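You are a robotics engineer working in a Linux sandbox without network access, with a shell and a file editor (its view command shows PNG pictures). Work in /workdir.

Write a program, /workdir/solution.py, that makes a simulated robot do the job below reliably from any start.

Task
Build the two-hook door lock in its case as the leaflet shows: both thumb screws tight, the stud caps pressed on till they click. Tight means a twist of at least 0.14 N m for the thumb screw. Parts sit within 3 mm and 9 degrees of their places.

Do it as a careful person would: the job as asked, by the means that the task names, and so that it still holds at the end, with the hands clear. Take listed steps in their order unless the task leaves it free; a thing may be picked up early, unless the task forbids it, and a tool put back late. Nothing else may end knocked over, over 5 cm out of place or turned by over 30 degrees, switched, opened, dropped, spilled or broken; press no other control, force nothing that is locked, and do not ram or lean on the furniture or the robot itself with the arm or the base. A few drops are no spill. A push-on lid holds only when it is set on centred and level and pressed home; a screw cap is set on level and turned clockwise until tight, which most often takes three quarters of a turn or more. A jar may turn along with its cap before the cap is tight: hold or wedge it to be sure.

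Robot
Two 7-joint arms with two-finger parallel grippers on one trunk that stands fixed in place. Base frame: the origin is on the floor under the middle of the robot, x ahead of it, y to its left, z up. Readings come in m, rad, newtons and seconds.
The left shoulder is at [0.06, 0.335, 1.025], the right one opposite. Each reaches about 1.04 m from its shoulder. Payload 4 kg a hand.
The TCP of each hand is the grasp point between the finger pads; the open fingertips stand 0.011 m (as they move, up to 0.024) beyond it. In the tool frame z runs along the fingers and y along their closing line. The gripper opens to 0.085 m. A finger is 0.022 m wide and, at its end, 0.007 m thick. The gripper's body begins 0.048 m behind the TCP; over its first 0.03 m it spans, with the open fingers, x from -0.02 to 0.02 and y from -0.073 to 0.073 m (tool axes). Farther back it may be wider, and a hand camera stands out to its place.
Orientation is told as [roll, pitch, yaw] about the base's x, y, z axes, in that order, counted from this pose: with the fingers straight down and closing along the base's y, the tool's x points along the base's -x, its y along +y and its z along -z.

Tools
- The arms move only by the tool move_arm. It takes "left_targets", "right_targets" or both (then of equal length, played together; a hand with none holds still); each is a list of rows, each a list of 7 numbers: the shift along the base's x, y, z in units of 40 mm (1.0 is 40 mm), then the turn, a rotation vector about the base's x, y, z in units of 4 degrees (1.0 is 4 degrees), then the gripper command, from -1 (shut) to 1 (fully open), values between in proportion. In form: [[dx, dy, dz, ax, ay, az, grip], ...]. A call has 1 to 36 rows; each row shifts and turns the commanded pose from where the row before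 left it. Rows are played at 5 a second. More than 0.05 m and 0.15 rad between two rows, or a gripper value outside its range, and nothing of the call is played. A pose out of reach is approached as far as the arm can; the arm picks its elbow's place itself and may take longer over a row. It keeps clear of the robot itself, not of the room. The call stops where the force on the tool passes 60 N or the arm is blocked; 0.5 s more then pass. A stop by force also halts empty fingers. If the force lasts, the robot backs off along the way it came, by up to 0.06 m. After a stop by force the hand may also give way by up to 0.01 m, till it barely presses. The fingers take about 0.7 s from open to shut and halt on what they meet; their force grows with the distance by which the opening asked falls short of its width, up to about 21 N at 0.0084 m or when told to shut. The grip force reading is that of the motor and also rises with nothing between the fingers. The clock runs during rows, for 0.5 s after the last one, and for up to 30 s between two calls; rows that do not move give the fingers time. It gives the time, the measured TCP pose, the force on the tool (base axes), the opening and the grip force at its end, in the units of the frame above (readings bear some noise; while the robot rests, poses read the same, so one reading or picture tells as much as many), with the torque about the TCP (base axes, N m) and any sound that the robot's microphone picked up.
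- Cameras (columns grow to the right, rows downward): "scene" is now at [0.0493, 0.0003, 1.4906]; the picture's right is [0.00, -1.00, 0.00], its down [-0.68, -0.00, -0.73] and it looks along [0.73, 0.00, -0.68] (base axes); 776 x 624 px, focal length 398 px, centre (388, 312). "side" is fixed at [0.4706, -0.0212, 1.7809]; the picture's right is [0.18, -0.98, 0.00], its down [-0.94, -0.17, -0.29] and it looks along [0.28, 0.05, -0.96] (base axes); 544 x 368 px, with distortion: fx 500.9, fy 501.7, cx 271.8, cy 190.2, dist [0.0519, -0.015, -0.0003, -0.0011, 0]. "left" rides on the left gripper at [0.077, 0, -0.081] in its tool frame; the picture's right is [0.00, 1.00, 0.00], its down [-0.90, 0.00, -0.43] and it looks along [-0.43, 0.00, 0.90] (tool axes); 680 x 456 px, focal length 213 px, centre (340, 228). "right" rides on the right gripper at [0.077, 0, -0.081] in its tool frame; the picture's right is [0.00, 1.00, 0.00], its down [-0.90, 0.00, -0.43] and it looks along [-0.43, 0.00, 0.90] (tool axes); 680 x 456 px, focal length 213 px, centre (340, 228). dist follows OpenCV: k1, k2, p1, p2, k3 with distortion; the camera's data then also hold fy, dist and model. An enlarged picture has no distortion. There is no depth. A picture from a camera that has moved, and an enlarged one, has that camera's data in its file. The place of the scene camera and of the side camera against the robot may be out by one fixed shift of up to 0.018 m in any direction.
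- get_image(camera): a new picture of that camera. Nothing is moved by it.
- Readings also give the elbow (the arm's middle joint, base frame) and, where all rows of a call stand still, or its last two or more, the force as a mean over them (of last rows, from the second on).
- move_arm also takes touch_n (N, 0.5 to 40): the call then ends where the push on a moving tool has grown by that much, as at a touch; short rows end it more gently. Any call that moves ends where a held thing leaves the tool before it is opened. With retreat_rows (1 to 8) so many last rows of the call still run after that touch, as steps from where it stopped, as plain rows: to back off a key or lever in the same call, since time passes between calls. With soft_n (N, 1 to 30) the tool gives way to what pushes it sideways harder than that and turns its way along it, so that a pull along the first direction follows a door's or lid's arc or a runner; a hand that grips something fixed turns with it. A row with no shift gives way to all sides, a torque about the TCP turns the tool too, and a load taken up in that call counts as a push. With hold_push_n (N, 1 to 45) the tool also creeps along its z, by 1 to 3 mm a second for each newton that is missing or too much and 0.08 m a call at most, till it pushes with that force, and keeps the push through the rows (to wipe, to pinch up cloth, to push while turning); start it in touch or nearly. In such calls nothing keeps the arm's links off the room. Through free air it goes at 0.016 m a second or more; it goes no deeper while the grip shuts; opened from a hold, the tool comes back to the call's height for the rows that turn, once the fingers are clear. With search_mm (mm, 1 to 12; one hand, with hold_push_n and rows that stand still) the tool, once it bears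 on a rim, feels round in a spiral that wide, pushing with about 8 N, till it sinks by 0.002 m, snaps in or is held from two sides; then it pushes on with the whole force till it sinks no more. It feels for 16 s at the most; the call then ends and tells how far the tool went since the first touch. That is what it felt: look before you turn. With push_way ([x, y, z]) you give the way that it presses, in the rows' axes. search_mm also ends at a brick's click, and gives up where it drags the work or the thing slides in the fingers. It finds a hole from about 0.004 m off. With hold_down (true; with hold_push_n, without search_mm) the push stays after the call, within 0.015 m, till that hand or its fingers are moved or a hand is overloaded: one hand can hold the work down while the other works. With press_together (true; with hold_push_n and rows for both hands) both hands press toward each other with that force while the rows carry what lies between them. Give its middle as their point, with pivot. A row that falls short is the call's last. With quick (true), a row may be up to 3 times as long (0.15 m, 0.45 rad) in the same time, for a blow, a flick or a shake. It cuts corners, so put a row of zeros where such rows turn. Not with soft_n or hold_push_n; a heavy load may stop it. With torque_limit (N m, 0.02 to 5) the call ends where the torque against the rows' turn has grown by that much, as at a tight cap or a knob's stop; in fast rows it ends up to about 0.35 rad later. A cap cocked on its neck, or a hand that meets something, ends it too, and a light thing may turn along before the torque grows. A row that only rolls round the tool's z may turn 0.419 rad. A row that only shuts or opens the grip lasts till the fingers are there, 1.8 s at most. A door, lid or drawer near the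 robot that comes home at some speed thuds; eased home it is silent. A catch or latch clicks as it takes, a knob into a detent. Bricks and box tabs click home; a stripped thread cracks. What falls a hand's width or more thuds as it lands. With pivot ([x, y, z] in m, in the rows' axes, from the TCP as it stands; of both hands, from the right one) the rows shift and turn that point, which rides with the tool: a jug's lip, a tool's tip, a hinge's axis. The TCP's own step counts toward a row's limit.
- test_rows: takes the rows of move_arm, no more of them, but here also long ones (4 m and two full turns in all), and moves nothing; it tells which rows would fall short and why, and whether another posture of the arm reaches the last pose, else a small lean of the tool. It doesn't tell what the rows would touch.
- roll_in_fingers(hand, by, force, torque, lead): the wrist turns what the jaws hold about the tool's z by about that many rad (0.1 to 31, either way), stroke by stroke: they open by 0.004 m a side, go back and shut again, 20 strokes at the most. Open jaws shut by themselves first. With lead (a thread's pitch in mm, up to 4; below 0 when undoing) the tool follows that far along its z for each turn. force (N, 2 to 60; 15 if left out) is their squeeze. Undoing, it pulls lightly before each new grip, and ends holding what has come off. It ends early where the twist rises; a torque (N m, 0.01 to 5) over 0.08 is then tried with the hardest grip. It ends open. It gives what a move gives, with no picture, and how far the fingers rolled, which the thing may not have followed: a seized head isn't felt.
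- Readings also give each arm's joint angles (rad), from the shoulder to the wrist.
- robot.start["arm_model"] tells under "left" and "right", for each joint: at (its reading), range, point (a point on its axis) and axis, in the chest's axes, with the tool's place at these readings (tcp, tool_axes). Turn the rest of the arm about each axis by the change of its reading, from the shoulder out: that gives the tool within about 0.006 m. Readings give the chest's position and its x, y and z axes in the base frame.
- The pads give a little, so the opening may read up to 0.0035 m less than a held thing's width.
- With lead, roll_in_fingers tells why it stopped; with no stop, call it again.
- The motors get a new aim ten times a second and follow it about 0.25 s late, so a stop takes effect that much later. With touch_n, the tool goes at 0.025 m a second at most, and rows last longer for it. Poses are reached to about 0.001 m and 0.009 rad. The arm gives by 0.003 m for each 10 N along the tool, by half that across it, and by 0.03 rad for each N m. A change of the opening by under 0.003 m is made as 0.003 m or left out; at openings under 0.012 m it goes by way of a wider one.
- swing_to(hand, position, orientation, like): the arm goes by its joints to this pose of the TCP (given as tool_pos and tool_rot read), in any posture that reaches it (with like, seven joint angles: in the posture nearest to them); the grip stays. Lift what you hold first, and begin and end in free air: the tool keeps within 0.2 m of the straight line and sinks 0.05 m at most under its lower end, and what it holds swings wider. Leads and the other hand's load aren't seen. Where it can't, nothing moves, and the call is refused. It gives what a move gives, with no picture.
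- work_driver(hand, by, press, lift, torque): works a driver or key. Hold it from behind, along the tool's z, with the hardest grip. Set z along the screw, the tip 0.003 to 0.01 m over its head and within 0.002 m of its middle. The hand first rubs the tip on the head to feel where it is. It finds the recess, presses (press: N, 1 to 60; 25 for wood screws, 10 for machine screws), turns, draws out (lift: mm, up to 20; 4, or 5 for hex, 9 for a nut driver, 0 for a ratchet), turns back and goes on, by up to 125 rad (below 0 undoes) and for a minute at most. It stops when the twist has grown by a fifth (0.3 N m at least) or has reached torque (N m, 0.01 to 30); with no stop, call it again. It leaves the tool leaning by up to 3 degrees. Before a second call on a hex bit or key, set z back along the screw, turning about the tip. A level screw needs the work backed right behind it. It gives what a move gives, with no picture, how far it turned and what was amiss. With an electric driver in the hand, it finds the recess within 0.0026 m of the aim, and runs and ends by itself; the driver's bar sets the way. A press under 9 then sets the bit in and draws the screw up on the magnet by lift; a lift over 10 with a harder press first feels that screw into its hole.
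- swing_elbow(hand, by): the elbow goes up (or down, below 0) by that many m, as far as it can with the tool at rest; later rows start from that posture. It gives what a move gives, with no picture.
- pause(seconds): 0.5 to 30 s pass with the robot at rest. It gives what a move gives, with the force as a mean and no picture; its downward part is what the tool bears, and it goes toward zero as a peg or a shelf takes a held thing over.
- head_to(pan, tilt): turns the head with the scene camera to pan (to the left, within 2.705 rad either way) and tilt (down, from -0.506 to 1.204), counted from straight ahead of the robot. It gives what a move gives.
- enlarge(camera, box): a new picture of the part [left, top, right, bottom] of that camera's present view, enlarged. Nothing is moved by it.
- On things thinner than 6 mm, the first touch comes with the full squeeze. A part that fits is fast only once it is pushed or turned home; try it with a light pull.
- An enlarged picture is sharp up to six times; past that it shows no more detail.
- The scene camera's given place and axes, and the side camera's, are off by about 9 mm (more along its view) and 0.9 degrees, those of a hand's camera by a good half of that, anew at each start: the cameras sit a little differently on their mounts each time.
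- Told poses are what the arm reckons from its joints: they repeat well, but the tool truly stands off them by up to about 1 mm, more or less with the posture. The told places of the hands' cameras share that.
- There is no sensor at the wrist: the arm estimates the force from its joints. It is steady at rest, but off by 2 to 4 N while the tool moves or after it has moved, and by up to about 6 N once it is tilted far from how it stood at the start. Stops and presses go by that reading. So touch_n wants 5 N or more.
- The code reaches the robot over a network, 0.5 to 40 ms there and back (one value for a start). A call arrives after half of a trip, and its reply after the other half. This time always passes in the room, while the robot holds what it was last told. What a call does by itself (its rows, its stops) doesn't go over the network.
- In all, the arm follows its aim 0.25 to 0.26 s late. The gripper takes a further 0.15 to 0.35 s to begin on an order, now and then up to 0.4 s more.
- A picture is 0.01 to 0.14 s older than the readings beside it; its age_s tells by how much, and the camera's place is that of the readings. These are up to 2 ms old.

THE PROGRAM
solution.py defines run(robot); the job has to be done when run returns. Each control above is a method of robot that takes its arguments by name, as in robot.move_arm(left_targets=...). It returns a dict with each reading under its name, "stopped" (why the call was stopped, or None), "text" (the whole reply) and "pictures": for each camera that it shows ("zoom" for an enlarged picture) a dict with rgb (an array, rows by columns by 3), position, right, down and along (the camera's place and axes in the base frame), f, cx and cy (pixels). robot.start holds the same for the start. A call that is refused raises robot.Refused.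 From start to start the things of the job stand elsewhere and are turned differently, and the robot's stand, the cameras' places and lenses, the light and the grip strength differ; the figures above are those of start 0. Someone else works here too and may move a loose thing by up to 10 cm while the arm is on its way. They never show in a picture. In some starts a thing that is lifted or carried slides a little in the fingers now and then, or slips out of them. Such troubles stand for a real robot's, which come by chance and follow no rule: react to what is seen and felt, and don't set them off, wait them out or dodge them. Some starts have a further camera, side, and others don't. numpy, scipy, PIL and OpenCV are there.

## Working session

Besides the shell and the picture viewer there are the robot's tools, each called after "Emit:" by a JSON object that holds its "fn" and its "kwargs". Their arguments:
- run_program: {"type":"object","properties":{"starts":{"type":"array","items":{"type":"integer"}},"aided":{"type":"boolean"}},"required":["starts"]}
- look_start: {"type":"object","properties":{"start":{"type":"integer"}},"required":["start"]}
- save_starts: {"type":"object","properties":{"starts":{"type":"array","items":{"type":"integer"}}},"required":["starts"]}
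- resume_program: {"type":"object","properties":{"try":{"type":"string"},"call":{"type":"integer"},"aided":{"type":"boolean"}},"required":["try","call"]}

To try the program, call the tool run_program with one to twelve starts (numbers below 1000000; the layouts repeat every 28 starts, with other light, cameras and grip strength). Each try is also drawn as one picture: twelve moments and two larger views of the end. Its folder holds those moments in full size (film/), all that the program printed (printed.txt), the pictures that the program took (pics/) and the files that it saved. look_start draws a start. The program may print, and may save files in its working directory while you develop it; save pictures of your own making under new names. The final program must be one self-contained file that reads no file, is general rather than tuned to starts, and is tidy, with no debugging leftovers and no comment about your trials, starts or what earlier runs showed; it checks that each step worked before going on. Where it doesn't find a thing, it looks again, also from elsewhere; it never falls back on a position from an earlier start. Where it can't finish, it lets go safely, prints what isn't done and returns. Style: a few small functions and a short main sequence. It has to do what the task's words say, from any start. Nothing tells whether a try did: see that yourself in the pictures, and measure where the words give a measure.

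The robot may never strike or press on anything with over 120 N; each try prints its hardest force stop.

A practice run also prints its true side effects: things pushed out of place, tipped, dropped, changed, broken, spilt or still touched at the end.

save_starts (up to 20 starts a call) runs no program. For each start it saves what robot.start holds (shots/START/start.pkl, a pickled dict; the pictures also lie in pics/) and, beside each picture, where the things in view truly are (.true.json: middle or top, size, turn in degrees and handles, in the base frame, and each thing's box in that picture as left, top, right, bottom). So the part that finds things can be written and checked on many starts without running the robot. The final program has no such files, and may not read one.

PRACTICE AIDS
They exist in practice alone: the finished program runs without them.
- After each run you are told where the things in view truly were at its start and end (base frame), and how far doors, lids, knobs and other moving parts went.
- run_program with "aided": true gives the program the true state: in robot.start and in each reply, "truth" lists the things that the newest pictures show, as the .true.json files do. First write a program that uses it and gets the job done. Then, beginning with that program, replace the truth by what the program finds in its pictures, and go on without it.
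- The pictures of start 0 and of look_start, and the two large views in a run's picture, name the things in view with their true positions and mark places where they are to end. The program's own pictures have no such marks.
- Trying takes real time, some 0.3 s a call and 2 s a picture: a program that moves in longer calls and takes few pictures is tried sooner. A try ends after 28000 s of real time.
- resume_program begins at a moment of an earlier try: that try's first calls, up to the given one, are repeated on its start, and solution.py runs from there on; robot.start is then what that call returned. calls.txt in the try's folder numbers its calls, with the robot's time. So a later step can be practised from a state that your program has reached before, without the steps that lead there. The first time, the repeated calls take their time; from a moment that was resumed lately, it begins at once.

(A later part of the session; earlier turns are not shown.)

```bash
cd /workdir && cat src/40_hand.py src/50_plan.py
```

```text
# ---------------------------------------------------------------- the hands

DOWN = np.diag([-1.0, 1.0, -1.0])
STILL = np.zeros(6)
PICTURE = np.array([680, 456])
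ROW_UNITS = np.array([40, 40, 40, 4, 4, 4])
UPPER_ARM, FOREARM, WRIST, REACH = 421.0, 314.4, 309.5, 727.0
HOVER, APPROACH, RELEASE = 55.0, 7.0, 4.0


class Trouble(Exception):
    """A step that did not work out."""


def tool_pose(x, y, z, yaw, pitch=0.0, roll=0.0):
    """The tool at a place, tipped from straight down about its own level axes and then yawed."""
    return pose((x, y, z), rot=turn((0, 0, yaw)) @ turn((roll, pitch, 0)) @ DOWN)


def raised(T, by):
    return pose((0, 0, by)) @ T


def tip_height(tool, opening):
    """How high over the table the pads' lowest point is."""
    return apply(tool, pad_corners(round(opening)))[:, 2].min() - TABLE


class Hand:
    """One arm with its gripper and camera."""

    def __init__(self, robot, side, sign):
        self.robot, self.side, self.sign = robot, side, sign
        self.shoulder = 1000 * np.array(robot.start["chest position"]) + (60, 335 * sign, 0)
        self.home = tool_pose(500, 450 * sign, 1000, 180)
        self.asked, self.level, self.load, self.heard = FULLY_OPEN, 0.0, None, ""
        self.read(robot.start)

    def read(self, reply):
        rot = Rotation.from_euler("xyz", reply[self.side + "_tool_rot"]).as_matrix() @ DOWN
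        self.tool = raised(pose(1000 * np.array(reply[self.side + "_tool_pos"]), rot=rot), self.level)
        self.opening, self.joints = 1000 * reply[self.side + "_opening"], np.degrees(reply[self.side + "_joint angles"])
        self.heard += str(reply.get("heard", ""))

    def call(self, control, **arguments):
        """Calls one of the robot's controls and takes in this hand's readings."""
        try:
            reply = getattr(self.robot, control)(**arguments)
        except self.robot.Refused as refusal:
            raise Trouble(f"{control} was refused: {refusal}") from refusal
        self.read(reply)
        if "left the tool" in (reply["stopped"] or ""):
            load, self.load, reply["stopped"] = self.load, None, None
            if load:
                raise Trouble(f"the {load.thing.kind.name} slipped out of the fingers")
        return reply

    def relevel(self, by):
        """Corrects the heights that the arm tells."""
        self.level, self.tool = self.level + by, raised(self.tool, by)

    def stance(self, T):
        """The arguments of tool_pose for T, with the yaw in the span that this wrist can turn through."""
        lean = unit(T[:2, 2]) * arccos(-T[2, 2])
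        tipping = np.array([lean[1], -lean[0], 0])
        yaw, outward = bearing(-(turn(-tipping) @ T[:3, 0])), bearing(T[:3, 3] - self.shoulder)
        roll, pitch, _ = turn((0, 0, -yaw)) @ tipping
        return np.r_[T[:3, 3], outward + self.sign * (self.sign * (yaw - outward) % 360), pitch, roll]

    def wrist_turn(self, T):
        return self.stance(T)[3] - bearing(T[:3, 3] - self.shoulder)

    def swing(self, place, wrist_turn):
        """Goes by its joints to a place, upright, where rows would drag the elbow out.

        With a load only the wrist turns; without, the elbow also comes back on top."""
        outward = bearing(place - self.shoulder)
        joints = np.array([-self.sign * outward, 45, 0, 70, 0, 65, 180 - self.sign * wrist_turn])
        if self.load:
            joints = np.r_[self.joints[:6], self.joints[6] - self.sign * (wrist_turn - self.wrist_turn(self.tool))]
        reply = self.call("swing_to", hand=self.side, position=((place - (0, 0, self.level)) / 1000).tolist(),
                          orientation=[0, 0, float(np.radians(outward + wrist_turn))],
                          like=np.radians(joints.clip(-174, 174)).tolist())
        if reply["stopped"]:
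            raise Trouble(f"the {self.side} arm was stopped")

    def strain(self, tools):
        """A cost for working at each of many poses, which is infinite where the arm can't."""
        along = tools[..., :3, 2]
        wrist = tools[..., :3, 3] - WRIST * along - self.shoulder
        span, outward = norm(wrist[..., :2], axis=-1), unit(wrist * (1, 1, 0))
        stretch = np.maximum(norm(wrist, axis=-1), np.hypot(span, wrist[..., 2] + HOVER))
        elbow = arccos((FOREARM ** 2 + stretch ** 2 - UPPER_ARM ** 2) / (2 * FOREARM * stretch))
        slope = (np.arctan2(wrist[..., 2] + HOVER, span) - np.radians(elbow))[..., None]
        forearm, under = np.cos(slope) * outward + np.sin(slope) * Z, np.sin(slope) * outward - np.cos(slope) * Z
        bend = np.sum(forearm * along, -1)
        twist = arccos(-np.sum(unit(forearm - bend[..., None] * along) * tools[..., :3, 0], -1))
        across = 335 - self.sign * np.stack([wrist[..., 1] + self.shoulder[1], tools[..., 1, 3]])
        tilt = arccos(-along[..., 2])
        cost = (np.maximum(stretch - 705, 0) / 12 + np.maximum(35 - twist, 0) / 8 + tilt / 20 + (tilt / 42) ** 2 +
                np.maximum(across.max(0) - 435, 0) / 60 + np.maximum(-across[0] - 130, 0) / 40)
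        possible = ((stretch < REACH) & (span > 330) & (bend > -0.36) & (bend < 0.97) & (np.sum(under * along, -1) > -0.1) &
                    (twist > 20) & (across.max(0) < 575) & (tilt < 62))
        return np.where(possible, cost, np.inf)

    def within_reach(self, T):
        wrist = apply(T, (0, 0, -WRIST)) - self.shoulder
        beyond = norm(wrist[:2]) - np.sqrt((REACH + 2) ** 2 - wrist[2] ** 2)
        return pose((*(-max(beyond, 0) * unit(wrist[:2])), 0)) @ T

    def steps(self, *goals, stride=38.0):
        """Short nudges that take the tool by way of the goals."""
        steps, here, start = [], self.tool, self.stance(self.tool)
        for end in map(self.stance, goals):
            count = int(np.ceil(max(norm((end - start)[:3]) / stride, norm((end - start)[3:]) / 7.5) - 0.01))
            for stance in np.linspace(start, end, count + 1)[1:]:
                there = self.within_reach(tool_pose(*stance))
                pieces = int(norm(offset(there, here)[:3]) / 48) + 1
                steps += [offset(there, here) / pieces] * pieces
                here, start = there, end
        return steps

    def play(self, steps, **options):
        """Plays nudges of the tool as rows, and tells whether they were stopped."""
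        rows = [[*map(float, step / ROW_UNITS), 2 * self.asked / FULLY_OPEN - 1] for step in steps]
        return any(self.call("move_arm", **{self.side + "_targets": rows[k:k + 36]}, **options)["stopped"]
                   for k in range(0, len(rows), 36))

    def move(self, *goals, stride=38.0):
        """Goes through free air by way of the goals and comes to rest."""
        for route in (goals, goals[-1:], goals[-1:]):
            if self.play(self.steps(*route, stride=stride) + [STILL] * 2):
                raise Trouble(f"the {self.side} arm was stopped")
            if np.all(np.abs(offset(self.tool, self.within_reach(goals[-1]))) < 4):
                return
        raise Trouble(f"the {self.side} hand did not get to where it was sent")

    def feel(self, down, stride=2.0):
        """Goes slowly down by up to some way, and tells whether something was touched."""
        count = int(abs(down) / stride) + 1
        return self.play([np.r_[-Z * down / count, 0, 0, 0]] * count, touch_n=6.0)

    def press(self, force):
        self.play([STILL] * 5, hold_push_n=force, push_way=[0, 0, -1])

    def trim(self, goal, within):
        """Settles on a goal nearby. The arm ignores very short steps, so it makes those as a step out and one back."""
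        least = np.array([2, 2, 2, 1.3, 1.3, 1.3])
        for _ in range(5):
            miss = offset(goal, self.tool)
            wrong = np.abs(miss) > within
            if not wrong.any():
                return
            change = wrong * (miss - 0.4 * np.clip(miss, -0.7, 0.7))
            out = np.where(np.abs(change) < least, -np.sign(change) * least, 0)
            if self.play([out, change - out, STILL, STILL]):
                raise Trouble(f"the {self.side} hand was stopped")

    def open_to(self, opening):
        self.asked = float(np.clip(opening, 0, FULLY_OPEN))
        self.play([STILL] * 3)

    def let_go(self):
        """Opens a grip a little and lifts off the work."""
        self.load = None
        if not self.asked:
            self.open_to(self.opening + RELEASE + 0.5)
        self.move(raised(self.tool, 45), stride=12)

    def picture(self, box=None):
        if box is None:
            return self.robot.get_image(camera=self.side)["pictures"][self.side]
        return self.robot.enlarge(camera=self.side, box=[int(v) for v in box])["pictures"]["zoom"]

    def gauge_camera(self):
        """Finds how the camera sits on the hand from where it shows the open fingers."""
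        self.move(tool_pose(650, 300 * self.sign, 920, 270 * self.sign))
        whole = self.picture()
        self.f, self.tint = whole["f"], tint_of(whole["rgb"])
        close = [self.picture(box) for box in ((140, 240, 310, 354), (370, 240, 540, 354), (255, 342, 425, 456))]
        told = pose(1000 * np.array(whole["position"]), rot=np.array([whole["right"], whole["down"], whole["along"]]).T)
        self.mount, here = inv(self.tool) @ told, np.eye(4)
        for pictures, shift in (([whole], 5.0), ([whole] + close, 1.5), (close, 1.0)):
            views = [View(p["rgb"].astype(np.float32), p["f"], (p["cx"] - 0.5, p["cy"] - 0.5), self.mount, here, KNUCKLES)
                     for p in pictures]
            found = fit(OPEN_FINGERS, here, freedom(here, [shift] * 3, [0.7] * 3), views)
            self.mount = inv(found.pose) @ self.mount
        if found.support < 0.35:
            raise Trouble(f"the {self.side} camera does not show its fingers")

    def view(self, boxes):
        """A view put together from rows of enlarged pictures."""
        pictures = [[self.picture(box) for box in row] for row in boxes]
        rgb = np.vstack([np.hstack([balanced(p["rgb"], self.tint) for p in row]) for row in pictures])
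        first = pictures[0][0]
        return View(rgb, first["f"], (first["cx"] - 0.5, first["cy"] - 0.5), self.tool @ self.mount, self.tool,
                    gripper_boxes(self.opening)[:7])

    def overlook(self):
        return self.view([[(u, v, u + 255, v + 171) for u in (85, 340)] for v in (0, 171)])

    def look(self, points, margin=8.0):
        """An enlarged view of the points, with a margin round them."""
        local = apply(inv(self.tool @ self.mount), points)
        depth = np.maximum(local[:, 2:], 20)
        pixels, rim = self.f * local[:, :2] / depth + PICTURE / 2, self.f * margin / depth
        low, high = np.clip([(pixels - rim).min(0), (pixels + rim).max(0)], 0, PICTURE)
        size = PICTURE * np.clip(((high - low) / PICTURE).max(), 0.2, 1)
        corner = np.clip((low + high - size) / 2, 0, PICTURE - size)
        return self.view([[np.round(np.r_[corner, corner + size])]])
# ---------------------------------------------------------------- choosing a hand, a grip and a way

NOTHING = np.zeros((0, 3))
DETOUR = 8.0
PLAIN = ("plunger", "detent", "guide", "lever")


@dataclass
class Hold:
    """A way to grip a part: the tool's pose in the part's frame with the fingers as deep as they need go."""
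    grip: Grip
    tool: np.ndarray
    patch: np.ndarray
    cost: float

    def backed(self, by):
        return self.tool @ pose((0, 0, -by))

    def looseness(self, back):
        """A cost for how little of the pads, and how far from the grip's middle, bears on the part."""
        x, _, z = apply(inv(self.backed(back)), self.patch).T
        bite = np.minimum(PAD_WIDTH / 2 - np.abs(x), fingertip(self.grip.width) - z)
        if bite.max() < 1.7:
            return np.inf
        return 10 / min(bite.max(), 7) + norm(self.patch[bite > 0, :2].mean(0) - self.grip.centre) / 6

    def clearance(self, T, points, spare, margin):
        """How far the tool must back off, with the part at T, to be clear of the table and the points."""
        tool, width = T @ self.tool, self.grip.width
        if tool[2, 2] > -0.45:
            return 99.0
        boxes = gripper_boxes(width, width + spare)
        lowest = np.where(tool[2, :3] > 0, boxes[:, 0], boxes[:, 1]) @ tool[2, :3] + tool[2, 3] - TABLE
        pads = min(tip_height(tool, width), tip_height(tool, width + spare))
        sunk = max(0.6 - pads, 1 - lowest[[1, 2, 4, 5]].min(), 6 - lowest[6:].min()) / -tool[2, 2]
        crowded = overreach(tool, boxes, points, margin) + min(1.0, 0.1 * np.ptp(self.grip.heights))
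        return np.clip(max(sunk, crowded), 0, 99)


def overreach(tool, boxes, points, margin):
    """How far the tool must back off along its axis for its boxes, widened by a margin, to be clear of the points."""
    x, y, z = apply(inv(tool), points).T
    near = (np.abs(x) < 110) & (np.abs(y) < 80) & (z < 30)
    x, y, z = x[near], np.abs(y[near]), z[near]
    inside = [z[(x > low[0] - margin) & (x < high[0] + margin) & (y > low[1] - margin) & (y < high[1] + margin)] - high[2]
              for low, high in boxes if high[1] > 0]
    return -np.concatenate(inside + [[99.0]]).min()


def corner_grips(kind):
    """Grips on opposite corners of a plain small part, for where its faces can't be got at."""
    outline = kind.shape.solids[0].rings[1, :, :2]
    for across in range(0, 180, 15) if kind.name in PLAIN else ():
        frame = turn((0, 0, across))[:2, :2]
        ends = outline[[np.argmin(outline @ frame[:, 0]), np.argmax(outline @ frame[:, 0])]]
        width, skew = np.abs((ends[1] - ends[0]) @ frame)
        if across % 90 and skew < min(14, 0.45 * width):
            yield Grip(width, across, (-1, 1), (0, kind.shape.high[2] - skew / 3), 8 - skew / 2, ends.mean(0), 12)


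@cache
def holds_of(kind):
    holds = []
    for grip in (*kind.grips, *corner_grips(kind)):
        bearings = range(0, 360, ROUND) if grip.across is None else (grip.across, grip.across + 180)
        (u0, u1), (z0, z1) = grip.span, grip.heights
        for across, shift, tilt in itertools.product(bearings, {0, -grip.shift, grip.shift}, range(-180, 180, 10)):
            frame = pose((*grip.centre, 0), across - 90)
            patch = apply(frame, np.mgrid[u0:u1 + 0.1, :1, z0:z1 + 0.1:0.5].reshape(3, -1).T)
            pinch = tool_pose(0, 0, (z0 + min(z1, z0 + 14)) / 2, 0, tilt)
            hold = Hold(grip, frame @ pinch @ pose((shift, 0, 8 - fingertip(grip.width))), patch, grip.cost + abs(shift) / 30)
            if any((rest @ hold.tool)[2, 2] < -0.45 for rest in kind.rests):
                own = overreach(hold.tool, gripper_boxes(grip.width + 1.5, grip.width + APPROACH), kind.shape.skin, 0)
                hold.tool = hold.backed(max(0, own + 1))
                holds += [hold] * bool(hold.looseness(0) < np.inf)
    return holds


@dataclass
class Plan:
    """A hand, its hold, its tool's pose in the part's frame, and which of the goals the part is to go to."""
    hand: Hand
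    hold: Hold
    tool: np.ndarray
    goal: int
    cost: float


def around(points, T, radius=230):
    return points[norm(points[:, :2] - T[:2, 3], axis=1) < radius]


def best_plan(hands, thing, goals, extra, points):
    """The cheapest way to take a thing to one of the goals, each with an extra cost, or None."""
    start, goals = thing.pose, np.array(goals)
    holds = [hold for hold in holds_of(thing.kind) if (start @ hold.tool)[2, 2] < -0.45]
    tools = np.array([hold.tool for hold in holds]).reshape(-1, 4, 4)
    bounds = np.array([hand.strain(start @ tools) + hand.strain(goals[:, None] @ tools) for hand in hands])
    bounds += np.array([hold.cost for hold in holds]) + np.reshape(extra, (-1, 1))
    near_start, near_goal = around(points, start), cache(lambda g: around(points, goals[g]))
    at_start = cache(lambda h: holds[h].clearance(start, near_start, APPROACH, 1.5))
    at_goal = cache(lambda g, h: holds[h].clearance(goals[g], near_goal(g), RELEASE, 0.8))
    start_cost = cache(lambda h: holds[h].looseness(at_start(h)))
    best, limit = None, np.inf
    for k, g, h in zip(*np.unravel_index(np.argsort(bounds, None)[:6000], bounds.shape)):
        if not bounds[k, g, h] + 1.4 < limit:
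            break
        if bounds[k, g, h] + start_cost(h) < limit:
            back = max(at_start(h), at_goal(g, h))
            cost = bounds[k, g, h] + holds[h].looseness(back)
            if cost < limit:
                best, limit = Plan(hands[k], holds[h], holds[h].backed(back), g, cost), cost
    return best


def hold_costs(hands, kind, places, points):
    """Half the cost of each hand and hold, for each of many places where a part lies the same way up."""
    holds, near = holds_of(kind), around(points, places[0])
    own = np.array([hold.cost + hold.looseness(hold.clearance(places[0], near, RELEASE, 0.8)) for hold in holds]) / 2
    usable = np.isfinite(own)
    tools = places[:, None] @ np.array([hold.tool for hold in holds])[usable]
    costs = np.full((len(places), len(hands), len(holds)), np.inf, np.float32)
    costs[:, :, usable] = own[usable] + np.stack([hand.strain(tools) for hand in hands], 1)
    return costs


def clear_spots(table, kind, rest, clouds):
    """Places on the table where a part may be set down among the clouds of points, and a cost for each."""
    step = 20 if kind.shape.radius > 60 else 30
    spots = np.array([pose((x, y, TABLE), yaw) for yaw in range(0, 360, 30)
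                      for x in range(520, 790, step) for y in range(-440, 441, step)]) @ rest
    sample = kind.shape.skin[::len(kind.shape.skin) // 150 + 1]
    room = table.room(clouds, sample @ spots[:, :3, :3].transpose(0, 2, 1) + spots[:, None, :3, 3]).min(1)
    return spots[room > 14], np.maximum(45 - room[room > 14], 0) / 5


def stopovers(hands, table, thing, clouds, goal, lock):
    """The best places to set a thing down on its way to a goal in the lock, and what each leaves to be paid.

    A part that has fallen over is stood upright first, which may take several stops."""
    kind = thing.kind
    groups = [clear_spots(table, kind, rest, clouds) for rest in kind.rests[:1 if thing.upright else None]]
    groups = [group for group in groups if len(group[0])]
    if not groups:
        raise Trouble(f"there is no room for the {kind.name}")
    spots, crowding = map(np.concatenate, zip(*groups))
    here = np.concatenate([hold_costs(hands, kind, places, NOTHING) for places, _ in groups])
    onward = (here + hold_costs(hands, kind, goal[None], lock)).min((1, 2)) + crowding
    onward[spots[:, 2, 2] < 0.999] = np.inf
    for _ in range(3):
        by_hold = (here + onward[:, None, None]).min(0)
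        onward = np.minimum(onward, (here + by_hold).min((1, 2)) + crowding + DETOUR)
    whole = (here + hold_costs(hands, kind, thing.pose[None], np.concatenate(clouds))).min((1, 2)) + onward
    best = np.argsort(whole + norm(spots[:, :2, 3] - thing.pose[:2, 3], axis=1) / 200)[:200]
    return spots[best], onward[best] + norm(spots[best, :2, 3] - thing.pose[:2, 3], axis=1) / 200


SITE = np.array([(x, y, 0) for x in np.linspace(-126, 126, 43) for y in np.linspace(-32, 36, 12)] +
                [(x, y, 0) for x in np.linspace(-66, 80, 25) for y in np.linspace(-53, -32, 5)])


def in_the_way(thing, site):
    """How far a thing is from where the lock will take up room with the case at a site."""
    return cdist(thing.skin[::len(thing.skin) // 60 + 1, :2], apply(site, SITE)[:, :2]).min()


def site_costs(hands, table, case, things):
    """Sites for the case, its present one first, with a cost for the reach and the clearing that each would take."""
    sites = np.array([case.pose] + [pose((x, y, TABLE), side * 90 + yaw) for side in BOTH for yaw in range(-30, 31, 10)
                                    for x in range(550, 720, 10) for y in range(-150, 151, 10)])
    points = SITE @ sites[:, :3, :3].transpose(0, 2, 1) + sites[:, None, :3, 3]
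    room = table.room([thing.skin for thing in things if not thing.kind.grips], points).min(1)
    sites, points, room = (values[room > 8] for values in (sites, points, room))
    costs = np.maximum(25 - room, 0) / 6 + np.maximum(70 - table.room([], points).min(1), 0) / 15
    costs += np.array([5.0 * (not np.allclose(site, case.pose)) for site in sites])
    for thing in things:
        if thing.kind.grips and thing is not case:
            gap = Table.CELL * ndimage.distance_transform_edt(~table.covered([thing.skin]))[table.cells(points)].min(1)
            costs += np.where(gap < 12, 20 if thing.kind.name == "screw" else 12, np.maximum(35 - gap, 0) / 8)
    for name, *seat in LEAFLET:
        seats = sites[:, :3, :3] @ seat + sites[:, :3, 3]
        spans = np.array([norm(seats[:, :2] - hand.shoulder[:2], axis=1) for hand in hands])
        costs += np.maximum(spans.min(0) - 690, 0) / (1 if name == "screw" else 6)
        for thing in (thing for thing in things if thing.kind.name == name):
            far = [max(norm(thing.middle[:2] - hand.shoulder[:2]) - 710, 0) / 25 for hand in hands]
            direct = (np.maximum(spans - 680, 0) / 10 + np.array(far)[:, None]).min(0)
            costs += np.minimum(direct, min(far) + 8) / thing.kind.count
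    return sites, costs
```

```bash
cd /workdir && cat src/60_bench.py src/70_job.py
```

```text
# ---------------------------------------------------------------- looking at things and moving them

OUTLOOKS = ((660, 110, 370), (620, 40, 300), (690, 190, 440))
TURNING_LANE = (580.0, 660.0)
# The likely shifts and turns of a held part in the tool's axes: gripped firmly, after a slide, after a long one.
SLIDES = (((0.7, 0.3, 0.2), (0.3, 0.3, 1)), ((3, 0.3, 3), (0.5, 6, 2)), ((6, 0.3, 6), (0.5, 15, 4)))


@dataclass
class Load:
    """A held thing, its pose in the tool's frame, and the width at which it is gripped."""
    thing: Thing
    held: np.ndarray
    width: float


def missing(things):
    return [kind for kind in KINDS.values() for _ in range(kind.count - sum(thing.kind is kind for thing in things))]


def other_rests(thing):
    """All the ways in which a thing might lie on the table where it is."""
    kind, middle = thing.kind, thing.middle
    return [pose((*middle[:2], TABLE), yaw) @ pose(apply(rest, kind.shape.middle) * (-1, -1, 0)) @ rest
            for rest in kind.rests for yaw in kind.yaws(rest, 20)]


def locate_in_hand(hand, doubt=0.08):
    """Finds how a held thing sits in the fingers; a slide is believed where it suits the picture better by doubt."""
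    load = hand.load
    if abs(hand.opening - load.width) > 3:
        hand.load = Load(load.thing, load.held, hand.opening) if hand.opening > 2 else None
        raise Trouble(f"the {load.thing.kind.name} slipped in the fingers")
    shape, guess = load.thing.kind.shape, hand.tool @ load.held
    view, pinch = hand.look(apply(guess, shape.corners)), hand.tool @ pose((0, 0, fingertip(load.width) - 5))
    fits = [fit(shape, guess, freedom(guess, shifts, turns, pinch), [view]) for shifts, turns in SLIDES]
    load.held = inv(hand.tool) @ fits[np.argmax([found.support - k * doubt for k, found in enumerate(fits)])].pose


class Bench:
    """The two hands, the table, the things on it that are known, and the site of the lock."""

    def __init__(self, robot):
        self.hands = [Hand(robot, "left", 1), Hand(robot, "right", -1)]
        self.things, self.table, self.site, self.surveys = [], None, None, 0

    @property
    def lock(self):
        return [thing for thing in self.things if thing.seat is not None]

    @property
    def loose(self):
        return [thing for thing in self.things if thing.seat is None]

    def whole_lock(self):
        """The lock as far as it is built, as one thing."""
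        kind = Kind("lock", 1, "grey", 360)
        kind.shape = Assembly([(thing.kind.shape, inv(self.site) @ thing.pose) for thing in self.lock])
        return Thing(kind, self.site)

    def note_lock_at(self, place, yaw):
        site = pose((*place[:2], TABLE), yaw)
        for thing in self.lock:
            thing.pose = site @ inv(self.site) @ thing.pose
        self.site = site

    def obstacles(self, but=None):
        return np.concatenate([thing.skin for thing in self.things if thing is not but] + [self.table.backdrop])

    def neighbours(self, thing):
        return [other.body for other in self.things if other is not thing and
                norm(other.middle - thing.middle) < other.kind.shape.radius + thing.kind.shape.radius + 20]

    def taken(self, but=None):
        """Clouds of points on the other things and on the lock's site."""
        site = [] if self.site is None else [apply(self.site, SITE)]
        return [thing.skin for thing in self.things if thing is not but] + site

    def use(self, hand):
        """Gets the other hand out of the way."""
        for other in self.hands:
            if other is not hand and norm(offset(other.tool, other.home)[:3]) > 20:
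                self.travel(other, other.home)
        return hand

    def travel(self, hand, goal):
        """Takes a hand and its load over everything to a goal, turning well off the leaflet."""
        change = hand.stance(goal) - hand.stance(hand.tool)
        if norm(change[:2]) < 8 and norm(change[3:]) < 5:
            return hand.move(raised(goal, max(0, -change[2])), goal)
        load = [apply(hand.load.held, hand.load.thing.kind.shape.corners)] if hand.load else []
        corners = np.concatenate([*load, *(list(itertools.product(*box.T)) for box in gripper_boxes(hand.opening))])
        ceiling = 12 + max([TABLE + 45] + [thing.corners[:, 2].max() for thing in self.things])

        def over(T, near=0.0, far=np.inf, spare=0.0):
            lift = max(0, ceiling + spare - apply(T, corners)[:, 2].min())
            return pose((np.clip(T[0, 3], near, far) - T[0, 3], 0, lift)) @ T

        near, far = TURNING_LANE
        if abs(hand.wrist_turn(goal) - hand.wrist_turn(hand.tool)) > 40:
            upright = over(tool_pose(*hand.stance(hand.tool)[:4]), near, far, 0 if hand.load else 40)
            hand.move(over(hand.tool), over(hand.tool, far=far), upright)
            hand.swing(hand.tool[:3, 3], hand.wrist_turn(goal))
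        hand.move(over(hand.tool), over(hand.tool, far=far), over(goal, far=far), over(goal), goal)

    def scan_table(self):
        """Views of the whole table, from other places each time."""
        x, *sides = OUTLOOKS[self.surveys % len(OUTLOOKS)]
        self.surveys, scans, tool = self.surveys + 1, [], tool_pose(0, 0, 0, 180, 15)
        for hand in self.hands:
            self.use(hand).asked = FULLY_OPEN
            hand.relevel(-hand.level)
            for y in sides:
                self.travel(hand, pose((x, y * hand.sign, TABLE + 360) - apply(tool, hand.mount[:3, 3])) @ tool)
                scans.append(Scan(hand.overlook()))
        return scans

    def survey(self, afresh=False):
        """Looks over the table till every thing is found, and takes a close look at those that have moved."""
        for k in range(len(OUTLOOKS)):
            scans, lock = self.scan_table(), self.lock
            if afresh and not k:
                self.things = lock
            whole = [self.whole_lock()] if lock else []
            known = [thing for thing in whole + self.loose if still_there(thing, scans, self.things)]
            wanted = [thing.kind for thing in whole if thing not in known] + missing(lock + known)
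            found = find_things(scans, wanted, known) if wanted else []
            self.things = lock + [thing for thing in known + found if thing.kind.name in KINDS]
            for thing in found:
                if thing.kind.name == "lock":
                    self.note_lock_at(thing.pose[:, 3], bearing(thing.pose[:, 0]))
            self.table = Table(scans, self.things)
            for thing in found:
                if known and thing.kind.grips:
                    self.locate(self.approach(thing, [thing.pose], [0], self.hands, 45).hand, thing, other_rests(thing))
            if len(found) == len(wanted):
                return

    def locate(self, hand, thing, rivals=()):
        """Finds a thing again from close by, near its pose or one of the rival poses. If it is not there it is forgotten."""
        shape, racked, others = thing.kind.shape, thing.kind.name in RACKED, self.neighbours(thing)
        view = hand.look(thing.corners, 20 if rivals else 12)

        def near(guess):
            turns = (2 * racked, 2 * racked, 1.5 if shape.radius > 60 and not rivals else 5)
            spread = freedom(guess, (2.5, 2.5, 3 if racked else 0.3), turns, pose(apply(guess, shape.middle)))
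            return fit(shape, guess, spread, [view], others)

        yaws = range(0, 180, 15) if thing.kind.name == "cylinder" else (0,)
        found = best_fit(near(thing.pose @ pose(yaw=yaw)) for yaw in yaws)
        rival = max(map(near, rivals), key=lambda found: found.evidence, default=found)
        found = rival if rival.evidence > 1.1 * max(found.evidence, 0) else found
        if found.support < 0.4:
            self.things.remove(thing)
            raise Trouble(f"the {thing.kind.name} is not where it was")
        thing.pose = found.pose

    def locate_lock(self, hand, seat, others=()):
        """Finds the lock again, and the hand's height over it, as they are at a seat."""
        lock, focus = self.whole_lock(), seat[:3, 3]
        view = hand.look(lock.corners, 5)
        for wide, least in ((1, 0.42), (3, 0.3)):
            found = fit(*lock.body, freedom(lock.pose, (2 * wide, 2 * wide, 1), (0.3, 0.3, wide)), [view], others)
            if found.support > least:
                there, yaw = apply(found.pose, focus), bearing(found.pose[:, 0])
                hand.relevel(TABLE + focus[2] - there[2])
                return self.note_lock_at(there - turn((0, 0, yaw)) @ focus, yaw)
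        raise Trouble("the lock is not where it was")

    def approach(self, thing, goals, extra, hands, height):
        """Plans how to take a thing to one of the goals, and brings the open fingers to a height over their grasp."""
        plan = best_plan(hands, thing, goals, extra, self.obstacles(thing))
        if plan is None:
            raise Trouble(f"no hand can take the {thing.kind.name} there")
        self.use(plan.hand).asked = min(FULLY_OPEN, plan.hold.grip.width + APPROACH)
        self.travel(plan.hand, raised(thing.pose @ plan.tool, height))
        return plan

    def reach_down(self, hand, grasp):
        """Lowers the open fingers to a grasp, and tells whether they got there.

        Where the table is near and within their reach they touch it first, which gives the true height."""
        hand.trim(raised(grasp, 10), (0.6, 0.6, 2, 0.6, 0.6, 0.8))
        gap = tip_height(grasp, hand.opening)
        if gap > 14 or overreach(raised(grasp, -gap), gripper_boxes(hand.opening), self.obstacles(), 0.5) > -2:
            return not hand.feel(hand.tool[2, 3] - grasp[2, 3], stride=3) or hand.tool[2, 3] < grasp[2, 3] + 1.5
        touched = hand.feel(tip_height(hand.tool, hand.opening) + 6)
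        error = tip_height(hand.tool, hand.opening)
        if not touched or error > 2.5:
            return False
        hand.relevel(-error)
        return not hand.play([np.r_[Z * max(gap, 1), 0, 0, 0], STILL])

    def grip(self, thing, plan):
        """Grips a thing from just over it and lifts it. A hold that fails is liked less from then on."""
        hand, grasp, width = plan.hand, thing.pose @ plan.tool, plan.hold.grip.width
        reached = self.reach_down(hand, grasp)
        self.things.remove(thing)
        if reached:
            hand.open_to(0)
        if abs(hand.opening - width) > 2.5:
            plan.hold.cost += 3
            raise Trouble(f"the fingers did not close on the {thing.kind.name}")
        hand.load = Load(thing, pose((inv(hand.tool) @ grasp)[:3, 3] * (1, 0, 1)) @ inv(plan.tool), width)
        hand.move(raised(hand.tool, 36), stride=12)

    def pick(self, thing, goals, extra):
        """Looks at a thing from close by and takes it up so that it can go to one of the goals."""
        hand = self.approach(thing, goals, extra, self.hands, 45).hand
        self.locate(hand, thing)
        plan = self.approach(thing, goals, extra, [hand], 10)
        self.grip(thing, plan)
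        return plan

    def set_down(self, hand, spot):
        """Sets a held thing down on the table."""
        load = hand.load
        self.travel(hand, raised(spot, 45) @ inv(load.held))
        locate_in_hand(hand)
        goal = spot @ inv(load.held)
        goal = raised(goal, max(0, -tip_height(goal, load.width)))
        hand.move(raised(goal, 12), stride=15)
        hand.feel(17)
        load.thing.pose = pose((*(hand.tool - goal)[:2, 3], 0)) @ spot
        if hand.tool[2, 3] > goal[2, 3] + 4:
            self.table.top[self.table.cells(load.thing.skin)] = False
            raise Trouble(f"something is in the way of the {load.thing.kind.name}")
        self.things.append(load.thing)
        hand.let_go()

    def shift(self, thing, spots, extra):
        """Takes a thing to one of some spots on the table."""
        plan = self.pick(thing, spots, extra)
        self.set_down(plan.hand, spots[plan.goal])

    def stopovers(self, thing, goal):
        lock = np.concatenate([other.skin for other in self.lock] + [self.table.backdrop])
        return stopovers(self.hands, self.table, thing, self.taken(thing), goal, lock)

    def free_hands(self):
        """Sets down what a hand still holds, to be found anew, and lifts the hands off the work."""
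        for hand in self.hands:
            if hand.load:
                kind, grasp = hand.load.thing.kind, inv(hand.load.held)
                groups = [clear_spots(self.table, kind, rest, self.taken()) for rest in kind.rests]
                spots, costs = map(np.concatenate, zip(*groups))
                costs += hand.strain(spots @ grasp) + norm(spots[:, :2, 3] - hand.tool[:2, 3], axis=1) / 100
                if not np.isfinite(costs).any():
                    raise Trouble(f"there is no room for the {kind.name}")
                self.set_down(hand, spots[costs.argmin()])
                self.things.pop()
            elif hand.tool[2, 3] < TABLE + 100:
                hand.let_go()
# ---------------------------------------------------------------- the job

TRIES = 6
TIGHT_NM = 0.22
# Where a part is aimed at each try, off its seat along the tool's x and y.
AIMS = ((0, 0, 0), (0, 0, 0), (1, 0, 0), (-1, 0, 0), (0, 1, 0), (0, -1, 0))


def get_ready(bench):
    """Brings the arms into their working posture and gauges their cameras."""
    for hand in bench.hands:
        hand.swing(hand.home[:3, 3], hand.wrist_turn(hand.home))
    for hand in bench.hands:
        bench.use(hand).gauge_camera()


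def named(things, name):
    found = [thing for thing in things if thing.kind.name == name]
    if not found:
        raise Trouble(f"the {name} was not found")
    return found


def set_up_case(bench):
    """Puts the case where both hands reach it well, after clearing that place."""
    case, = named(bench.things, "case")
    sites, costs = site_costs(bench.hands, bench.table, case, bench.things)
    bench.site = sites[costs.argmin()]
    for thing in bench.loose:
        if thing is not case and thing.kind.grips and in_the_way(thing, bench.site) < 10:
            seat = next(pose(seat) for name, *seat in LEAFLET if name == thing.kind.name)
            bench.shift(thing, *bench.stopovers(thing, bench.site @ seat))
    if not np.allclose(bench.site, case.pose):
        bench.shift(case, [bench.site], [0])
    bench.site, case.seat = case.pose, np.eye(4)


def place_of(bench, kind, seat):
    """Where a seat is now, going by the part that it mates with."""
    mate, = named(bench.lock, MATES.get(kind.name, "case"))
    place = pose(mate.pose[:3, 3], bearing(mate.pose[:, 0])) @ inv(mate.seat) @ seat
    return raised(place, TABLE + seat[2, 3] - place[2, 3])


def fetch(bench, kind, goals):
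    """Takes up a part for one of the goals, first standing it up or moving it where that makes for a better way."""
    def direct_cost(thing):
        plan = thing.upright and best_plan(bench.hands, thing, goals, [0] * len(goals), bench.obstacles(thing))
        return plan.cost if plan else np.inf

    thing = min(named(bench.loose, kind.name), key=direct_cost)
    for _ in range(4):
        direct = direct_cost(thing)
        if direct < 12:
            break
        spots, extra = bench.stopovers(thing, goals[0])
        detour = best_plan(bench.hands, thing, spots, extra, bench.obstacles(thing))
        if detour is None or detour.cost + DETOUR / 2 > direct:
            break
        bench.shift(thing, spots, extra)
    return thing, bench.pick(thing, goals, [0] * len(goals))


def press_home(hand, goal):
    """Presses on a held part that has met something, and tells whether it is in its seat. A cap has to click."""
    if hand.load.thing.kind.name != "cap":
        if hand.tool[2, 3] > goal[2, 3] + 0.7:
            hand.press(12)
        return hand.tool[2, 3] < goal[2, 3] + 1.9
    for force in (32, 42):
        if "snap" not in hand.heard and hand.tool[2, 3] < goal[2, 3] + 6:
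            hand.press(force)
    return "snap" in hand.heard


def insert(bench, hand, seat):
    """Lowers a held part into its seat and lets go of it."""
    load, kind = hand.load, hand.load.thing.kind
    for k, aim in enumerate(AIMS):
        bench.travel(hand, raised(place_of(bench, kind, seat), kind.entry + 25) @ inv(load.held))
        locate_in_hand(hand, 0.02 if k == 1 else 0.08)
        bench.locate_lock(hand, seat, [(kind.shape, hand.tool @ load.held)])
        goal = place_of(bench, kind, seat) @ inv(load.held) @ pose(aim)
        hand.move(raised(goal, kind.entry + 4), stride=12)
        hand.trim(raised(goal, kind.entry + 4), (0.3, 0.3, 2, 0.4, 0.4, 0.2 if kind.shape.radius > 60 else 0.6))
        hand.heard = ""
        hand.feel(kind.entry + 8)
        if press_home(hand, goal):
            return hand.let_go()
        hand.move(raised(hand.tool, kind.entry + 12), stride=12)
    raise Trouble(f"the {kind.name} does not go in")


def inspect(bench, hand, thing, seat, depth=1.0):
    """Looks at a part in the lock, and gives its fit as it is and its pose if it is level and at its seat's height."""
    thing.pose = place_of(bench, thing.kind, seat)
    bench.locate_lock(hand, seat, [thing.body] * (thing.seat is None))
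    thing.pose = place_of(bench, thing.kind, seat)
    view, others = hand.look(thing.corners), bench.neighbours(thing)
    free = fit(*thing.body, freedom(thing.pose, (1, 1, depth), (1, 1, 2)), [view], others)
    return free, fit(*thing.body, freedom(thing.pose, (1, 1, 0), (0, 0, 2)), [view], others).pose


def fit_part(bench, name, *seat):
    """Puts a part into its seat and sees that it sits there."""
    kind = KINDS[name]
    seats = [pose(seat, yaw) for yaw in range(0, 360, kind.period)]
    thing, plan = fetch(bench, kind, [place_of(bench, kind, seat) for seat in seats])
    hand, seat = plan.hand, seats[plan.goal]
    for again, least in ((False, 0.4), (True, 0.2), (True, 0.2)):
        if again:
            bench.travel(hand, raised(thing.pose @ plan.tool, 10))
            bench.grip(thing, plan)
        insert(bench, hand, seat)
        bench.things.append(thing)
        found, level = inspect(bench, hand, thing, seat)
        miss = offset(found.pose, thing.pose)
        if found.support > least and norm(miss[:2]) < 2.5 and abs(miss[2]) < 2.2 and norm(miss[3:]) < 6:
            thing.pose, thing.seat = level, seat
            return
        if found.support > 0.4:
            thing.pose = found.pose
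    raise Trouble(f"the {name} does not sit right")


def turn_till_tight(hand):
    """Rolls a gripped screw in till the twist has twice come up to the torque, the second time at once."""
    stopped = False
    for _ in range(7):
        reply = hand.call("roll_in_fingers", hand=hand.side, by=1.5 if stopped else 31, torque=TIGHT_NM, lead=1.0)
        stopped, before = "torque asked for" in (reply["stopped"] or ""), stopped
        if stopped and before:
            return True
    return False


def tighten(bench, screw):
    """Grips a screw's head from straight above, turns it tight and sees that it has gone home."""
    head = screw.kind.grips[0]
    grasps = np.array([tool_pose(0, 0, head.heights[0] + 4 + fingertip(head.width), yaw) for yaw in range(0, 360, ROUND)])
    costs = np.array([hand.strain(screw.pose @ grasps) for hand in bench.hands])
    k, g = np.unravel_index(costs.argmin(), costs.shape)
    hand, grasp = bench.use(bench.hands[k]), grasps[g]
    hand.asked = head.width + APPROACH
    bench.travel(hand, raised(screw.pose @ grasp, 45))
    bench.locate_lock(hand, screw.seat)
    goal = screw.pose @ grasp
    hand.move(raised(goal, 10), stride=12)
    if not bench.reach_down(hand, goal):
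        raise Trouble("the fingers met something over the screw")
    hand.open_to(0)
    hand.press(6)
    tight = turn_till_tight(hand)
    hand.let_go()
    screw.seat = raised(screw.seat, TIGHT_SCREW_HEIGHT - screw.seat[2, 3])
    found, _ = inspect(bench, hand, screw, screw.seat, depth=2.0)
    short = found.pose[2, 3] - screw.pose[2, 3]
    if not tight or short > 2:
        screw.pose = raised(screw.pose, max(0, short))
        raise Trouble("the screw is not tight")


def tighten_screws(bench):
    for screw in named(bench.lock, "screw")[::-1]:
        tighten(bench, screw)


def withdraw(bench):
    bench.free_hands()
    bench.use(None)


def persist(bench, step, *arguments):
    """Does a step, with a new look at the table after each failure, and tells whether it got done.

    Half way through the tries it no longer trusts what it took the loose things for."""
    for attempt in range(TRIES):
        try:
            if attempt and bench.table:
                bench.free_hands()
                bench.survey(afresh=attempt == TRIES // 2)
            step(bench, *arguments)
            return True
        except Trouble as trouble:
            print(f"Trouble: {trouble}.")
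    return False


def run(robot):
    bench = Bench(robot)
    steps = [("ready the hands", get_ready), ("find the parts", Bench.survey), ("set the case ready", set_up_case),
             *((f"fit the {part[0]}", fit_part, *part) for part in INSIDE), ("tighten the screws", tighten_screws),
             *((f"fit the {part[0]}", fit_part, *part) for part in OUTSIDE)]
    while steps and persist(bench, *steps[0][1:]):
        steps.pop(0)
    persist(bench, withdraw)
    print("Not done: " + ", ".join(step[0] for step in steps) + "." if steps else "The lock is built.")
```

```bash
cd /workdir && cat dev/harness.py dev/lg.sh dev/mock.py; ls runs
```

```text
import pickle as _pk, json as _js, glob as _gl, os as _os, time as _tm, sys, traceback
np.set_printoptions(suppress=True,linewidth=200,precision=2)
_N=[0]
def start_no(): return int(_os.getcwd().split('start')[-1].split('_')[0])
def overlay(v,items,tag,others=()):
    im=v.rgb[:,:,::-1].clip(0,255).astype(np.uint8).copy()
    for shape,T in items:
        c=contour(shape,T,v,others,spacing=5,most=900)
        for u,o in zip(v.project(c.points),c.outline): cv2.circle(im,tuple(np.round(u*16).astype(int)),12,(255,0,255) if o else (255,200,0),-1,cv2.LINE_AA,4)
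    cv2.putText(im,tag,(4,16),0,.55,(0,0,255),2); cv2.imwrite(f'o{_N[0]:03d}.jpg',im)
def sp(T): return f"{T[:3,3].round(1)} {turn_vector(T).round(1)}"
_LOG=open('log.txt','w'); _T=[0]; _CALLS=[0]; _B=[None]; _R=[None]
def log(*a): _flush(); print(f'{_T[0]:.0f}s c{_CALLS[0]} o{_N[0]}',*a,file=_LOG,flush=True)
class _Robot:
    def __init__(s,r): s._r=r; s.start=r.start; s.Refused=r.Refused
    def __getattr__(s,n):
        f=getattr(s._r,n)
        def g(**a):
            _flush(); _CALLS[0]+=1
            r=f(**a)
            if 'time_s' in r:
                _T[0]=r['time_s']; _R[0]=r
                if r['right_elbow'][1]<-.5 or r['left_elbow'][1]>.5: log('  ELBOW',r['left_elbow'],r['right_elbow'])
            if n not in('enlarge','get_image'):
                extra=[l for l in r['text'].splitlines() if not l.startswith(('left_','right_','time_s','chest','head')) and 'joints allow' not in l and 'changed by as much as was asked' not in l and not('touch_n' in a and 'touch' in l)]
                if extra: log('  text:',n,' | '.join(extra)[:300])
            return r
        return g
def _name(shape): return [(_name(s),T) for s,T in shape.bodies] if isinstance(shape,Assembly) else [k for k,s in SHAPES.items() if s is shape][0]
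def _dumpview(v): return dict(rgb=cv2.imencode('.jpg',(v.rgb*.7).clip(0,255).astype(np.uint8),[1,95])[1],f=v.f,centre=v.centre,camera=v.camera,tool=v.tool,boxes=v.boxes)
_fit=fit; _PEND=[]
def _flush():
    if not _PEND: return
    P=_PEND[:]; _PEND.clear(); who,shape,guess,spread,v,others,f=max(P,key=lambda p:p[-1].support if len(P)<14 else p[-1].evidence); _N[0]+=1
    name=_name(shape); short=name if isinstance(name,str) else 'lock'
    overlay(v,[(shape,f.pose)],f'{_N[0]} {who} {short} {f.support:.2f}',others)
    _pk.dump(dict(name=name,who=who,guess=guess,spread=spread,found=f.pose,others=[(_name(o),T) for o,T in others],**_dumpview(v)),open(f'f{_N[0]:03d}.pkl','wb'))
    show=P if len(P)<4 else [P[0],(who,shape,P[0][2],spread,v,others,f)]
    fr=v.tool[:3,:3].T if who=='locate_in_hand' else np.eye(3)
    log('   fit',who,short,' | '.join(f'{p[-1].support:.2f} {(offset(p[-1].pose,p[2]).reshape(2,3)@fr.T).ravel().round(1)}' for p in show))
def fit(shape,guess,spread,views,others=()):
    f=_fit(shape,guess,spread,views,others); fr=sys._getframe(1)
    while fr.f_code.co_name.startswith('<') or fr.f_code.co_name in('near','best_fit'): fr=fr.f_back
    if shape is OPEN_FINGERS:
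        if len(views)==3: log('   gauge',f'{f.support:.2f}')
    elif views[0].size[0]==680: _PEND.append((fr.f_code.co_name,shape,guess,spread,views[0],others,f))
    return f
def _wrap(owner,name,before=None,after=None):
    g=globals(); old=getattr(owner,name) if owner else g[name]
    def new(*a,**k):
        if before: before(*a,**k)
        r=old(*a,**k)
        if after: after(r,*a,**k)
        return r
    setattr(owner,name,new) if owner else g.__setitem__(name,new)
_GOAL=[None]
def _rel(h):
    o=offset(h.tool,_GOAL[0]).reshape(2,3); return (o@(_B[0].site[:3,:3] if _B[0].site is not None else np.eye(3))).ravel().round(1)
_wrap(Bench,'pick',lambda b,t,*a:log('PICK',t.kind.name,sp(t.pose)),lambda p,b,t,goals,e:log('  picked',p.hand.side,p.hold.grip.width,f'open {p.hand.opening:.1f} cost {p.cost:.1f} stance',p.hand.stance(p.hand.tool).round(),'goal',sp(goals[p.goal])))
_wrap(Bench,'reach_down',lambda b,h,g:setattr(h,'lv0',h.level),lambda r,b,h,g:log('   reach',r,f'level {h.lv0:.1f}->{h.level:.1f} gap {tip_height(g,h.opening):.1f} off',offset(h.tool,g).round(1)))
_wrap(Bench,'set_down',lambda b,h,s:log('  SETDOWN',h.load.thing.kind.name,sp(s)))
_wrap(None,'press_home',lambda h,g:(_GOAL.__setitem__(0,g),log('   touch',h.load.thing.kind.name,_rel(h),f'level {h.level:.1f}')),lambda r,h,g:log('   pressed',r,_rel(h),_R[0][h.side+'_force']))
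_wrap(None,'inspect',None,lambda r,b,h,t,s,**k:log('  VERIFY',t.kind.name,f'{r[0].support:.2f}',offset(inv(b.site)@r[0].pose,s).round(1),'level',offset(inv(b.site)@r[1],s)[[0,1,5]].round(1)))
def _rolled(r,h,control,**a):
    if control=='roll_in_fingers': log('   rolled',a['by'],a['torque'],h.tool[:3,3].round(1),r[h.side+'_moment'],r.get('truth') and 'T')
_wrap(Hand,'call',None,_rolled)
_SV=[0]
def _scanned(scans,b):
    _SV[0]+=1; _pk.dump(dict(views=[_dumpview(s.view) for s in scans],state=_state(b,0)),open(f's{_CALLS[0]:04d}.pkl','wb'))
_wrap(Bench,'scan_table',None,_scanned)
_wrap(None,'find_things',None,lambda r,s,w,k:log('SURVEY wanted',len(w) if len(w)>6 else [x.name for x in w],'found',len(r) if len(r)>6 else [(t.kind.name,sp(t.pose)) for t in r]))
def _state(b,step):
    return dict(start=start_no(),time=_T[0],calls=_CALLS[0],step=step,hands=[{k:v for k,v in h.__dict__.items() if k not in('robot','load')} for h in b.hands],
        things=[dict(t.__dict__,kind=t.kind.name) for t in b.things],table=b.table.__dict__ if b.table else None,
        rest={k:v for k,v in b.__dict__.items() if k not in('hands','things','table')})
def _restore(b,d):
    for h,x in zip(b.hands,d['hands']): h.__dict__.update(x)
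    b.things=[Thing(**dict(t,kind=KINDS[t['kind']])) for t in d['things']]
    if d['table']: b.table=Table.__new__(Table); b.table.__dict__.update(d['table'])
    b.__dict__.update(d['rest']); _CALLS[0]=d['calls']; _T[0]=d['time']; _STEP[1]=d['step']
_STEP=[0,0]; _init=Bench.__init__
def _init2(self,robot):
    t=robot.start['time_s']; _B[0]=self
    if 'left_tool_pos' not in robot.start or 'chest position' not in robot.start: robot.start.update(robot.pause(seconds=.5))
    _init(self,robot)
    if t==0: return
    for f in sorted(_gl.glob(f'/workdir/runs/*_start{start_no()}*/ck_*.pkl'))[::-1]:
        d=_pk.load(open(f,'rb'))
        if 'step' in d and abs(d['time']-t)<.6 and np.allclose([h['tool'][:2,3] for h in d['hands']],[1000*np.array(robot.start[s+'_tool_pos'][:2]) for s in('left','right')],atol=.5): _restore(self,d); log('resumed',f); return
    raise SystemExit('no checkpoint at %s'%t)
Bench.__init__=_init2
_persist=persist; _STOP=[999]
def persist(bench,step,*a):
    _STEP[0]+=1
    if _STEP[0]<_STEP[1]: return True
    if _STEP[0]>_STOP[0] and step is not withdraw: return False
    _pk.dump(_state(bench,_STEP[0]),open(f'ck_{_CALLS[0]:04d}.pkl','wb')); log('STEP',_STEP[0],step.__name__,*a[:1])
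    return _persist(bench,step,*a)
_Trouble=Trouble.__init__
def _tr(self,*a): _Trouble(self,*a); log('TROUBLE',*a)
Trouble.__init__=_tr
_run=run
def run(robot):
    t=_tm.time()
    try: _run(_Robot(robot))
    except Exception: log(traceback.format_exc()); print('EXC',traceback.format_exc()[-300:])
    log('END real',round(_tm.time()-t),'cpu',round(_tm.process_time()))
#!/bin/sh
# lg.sh run-dir... : short log
for d in "$@"; do echo "== $d"; grep -v '^ *File\|^    \|~~~\|CHECKPOINT\|keys:' $d/log.txt | cut -c1-${W:-200}; done
import sys; sys.path.insert(0,'/workdir/dev')
for f in sorted(__import__('glob').glob('/workdir/src/*.py')): exec(compile(open(f).read(),f,'exec'))
import pickle,time
np.set_printoptions(suppress=True,linewidth=200,precision=1)
FOUND=pickle.load(open('/workdir/dev/found.pkl','rb')); MOUNT=pickle.load(open('/workdir/dev/mounts.pkl','rb'))
G={}
class Fake:
    class Refused(Exception): pass
    def __init__(s):
        s.T={'left':tool_pose(431,160,1064,0),'right':tool_pose(500,-200,1013,0)}; s.o={'left':85.2,'right':85.2}; s.t=0; s.start=s.reply(); s.start['chest position']=[0,0,1.025]; s.hits=set()
    def reply(s,**k):
        r=dict(stopped=None); r.update(k)
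        for side,T in s.T.items():
            r[side+'_tool_pos']=T[:3,3]/1e3; r[side+'_tool_rot']=Rotation.from_matrix(T[:3,:3]@DOWN).as_euler('xyz'); r[side+'_opening']=s.o[side]/1e3; r[side+'_joint angles']=[0]*7
        return r
    def check(s,side):
        b=G['bench']; h=b.hands[side=='right']; T=s.T[side]
        if not b.table or T[2,3]>TABLE+330: return
        for name,p in [(t.kind.name,t.skin) for t in b.things if norm(t.middle[:2]-T[:2,3])<300]+[('leaflet',b.table.backdrop)]:
            q=apply(inv(T),p)
            for i,(lo,hi) in enumerate(gripper_boxes(s.o[side])):
                if np.all((q>lo+.3)&(q<hi-.3),1).any(): s.hits.add((name,i))
            if h.load and name!='leaflet':
                sh=h.load.thing.kind.shape; c=np.round((apply(inv(T@h.load.held),p)-sh.corner)/VOXEL).astype(int); c=c[np.all((c>=0)&(c<sh.core.shape),1)]
                if len(c) and sh.core[c[:,0],c[:,1],c[:,2]].sum()>3: s.hits.add((name,h.load.thing.kind.name))
        if tip_height(T,s.o[side])<-.3: s.hits.add(('table',0))
    def move_arm(s,left_targets=None,right_targets=None,**k):
        side='left' if left_targets else 'right'; rows=left_targets or right_targets; assert len(rows)<=36
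        for r in rows:
            st=np.array(r[:6])*ROW_UNITS; assert norm(st[:3])<=50 and norm(st[3:])<=8.6,st; assert -1<=r[6]<=1
            s.T[side]=nudge(s.T[side],st); s.o[side]=(r[6]+1)/2*85.2 or G['width']; s.t+=.2
            if CHECK and norm(st)>0: s.check(side)
        s.t+=.5
        return s.reply(**({'heard':'snap'} if k.get('hold_push_n',0)>25 else {}))
    def swing_to(s,hand,position,orientation,like):
        s.T[hand]=tool_pose(*np.array(position)*1e3,np.degrees(orientation[2])); s.t+=5; return s.reply()
    def roll_in_fingers(s,hand,**k): s.o[hand]=29.6; return s.reply(stopped='rose to the torque asked for')
def fit(shape,guess,spread,views,others=()): return Fit(guess,.8,100)
Hand.look=lambda *a:None
def gauge(h): h.mount=MOUNT[0,h.side]
Hand.gauge_camera=gauge
_feel=Hand.feel
def feel(h,down,stride=2.):
    who=sys._getframe(1).f_code.co_name
    _feel(h,down-{'reach_down':6*(stride==2),'set_down':5,'insert':4}[who],stride); return stride==2
Hand.feel=feel
def survey(b,afresh=False):
    if b.table: return
    th,top,leaf=FOUND[G['k']]; b.things=[Thing(KINDS[n],T) for n,T in th]; b.table=Table.__new__(Table); b.table.top,b.table.backdrop=top.copy(),leaf
Bench.survey=survey
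_grip=Bench.grip
def grip(b,t,p):
    G['width']=p.hold.grip.width; s=p.hand.stance(t.pose@p.tool); G['out'].append(f"{t.kind.name[:4]}:{p.hand.side[0]}{p.hold.grip.width:g}/{s[4]:.0f}/{p.cost:.0f}"); _grip(b,t,p)
Bench.grip=grip
_sd=Bench.set_down
def sd(b,h,spot): G['out'][-1]+='>TABLE'+('' if spot[2,2]>.99 else '(lying)'); _sd(b,h,spot)
Bench.set_down=sd
_bi=Bench.__init__
def bi(b,r): _bi(b,r); G['bench']=b
Bench.__init__=bi
_tg=tighten
def tighten(b,s): G['width']=19.8; _tg(b,s)
CHECK=True
if __name__=='__main__':
    for k in [int(a) for a in sys.argv[1:]] or FOUND:
        G.update(k=k,out=[]); r=Fake(); t0=time.time(); run(r); b=G['bench']
        print(k,'site',b.site[:2,3],f'{bearing(b.site[:,0]):.0f}',' '.join(G['out']),f'robot {r.t:.0f}s cpu {time.time()-t0:.0f}s',r.hits)
002_start0
003_start0
004_start0
005_start0
005_start1
005_start2
005_start3
006_start0
006_start1
006_start2
006_start3
007_start0
007_start1
007_start10
007_start13
007_start2
007_start3
007_start4
007_start5
007_start6
007_start7
007_start8
007_start9
008_start0
009_start3
009_start4
010_start1
010_start2
010_start3
010_start4
011_start3
012_start1
012_start2
012_start3
012_start4
013_start1
014_start1
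```

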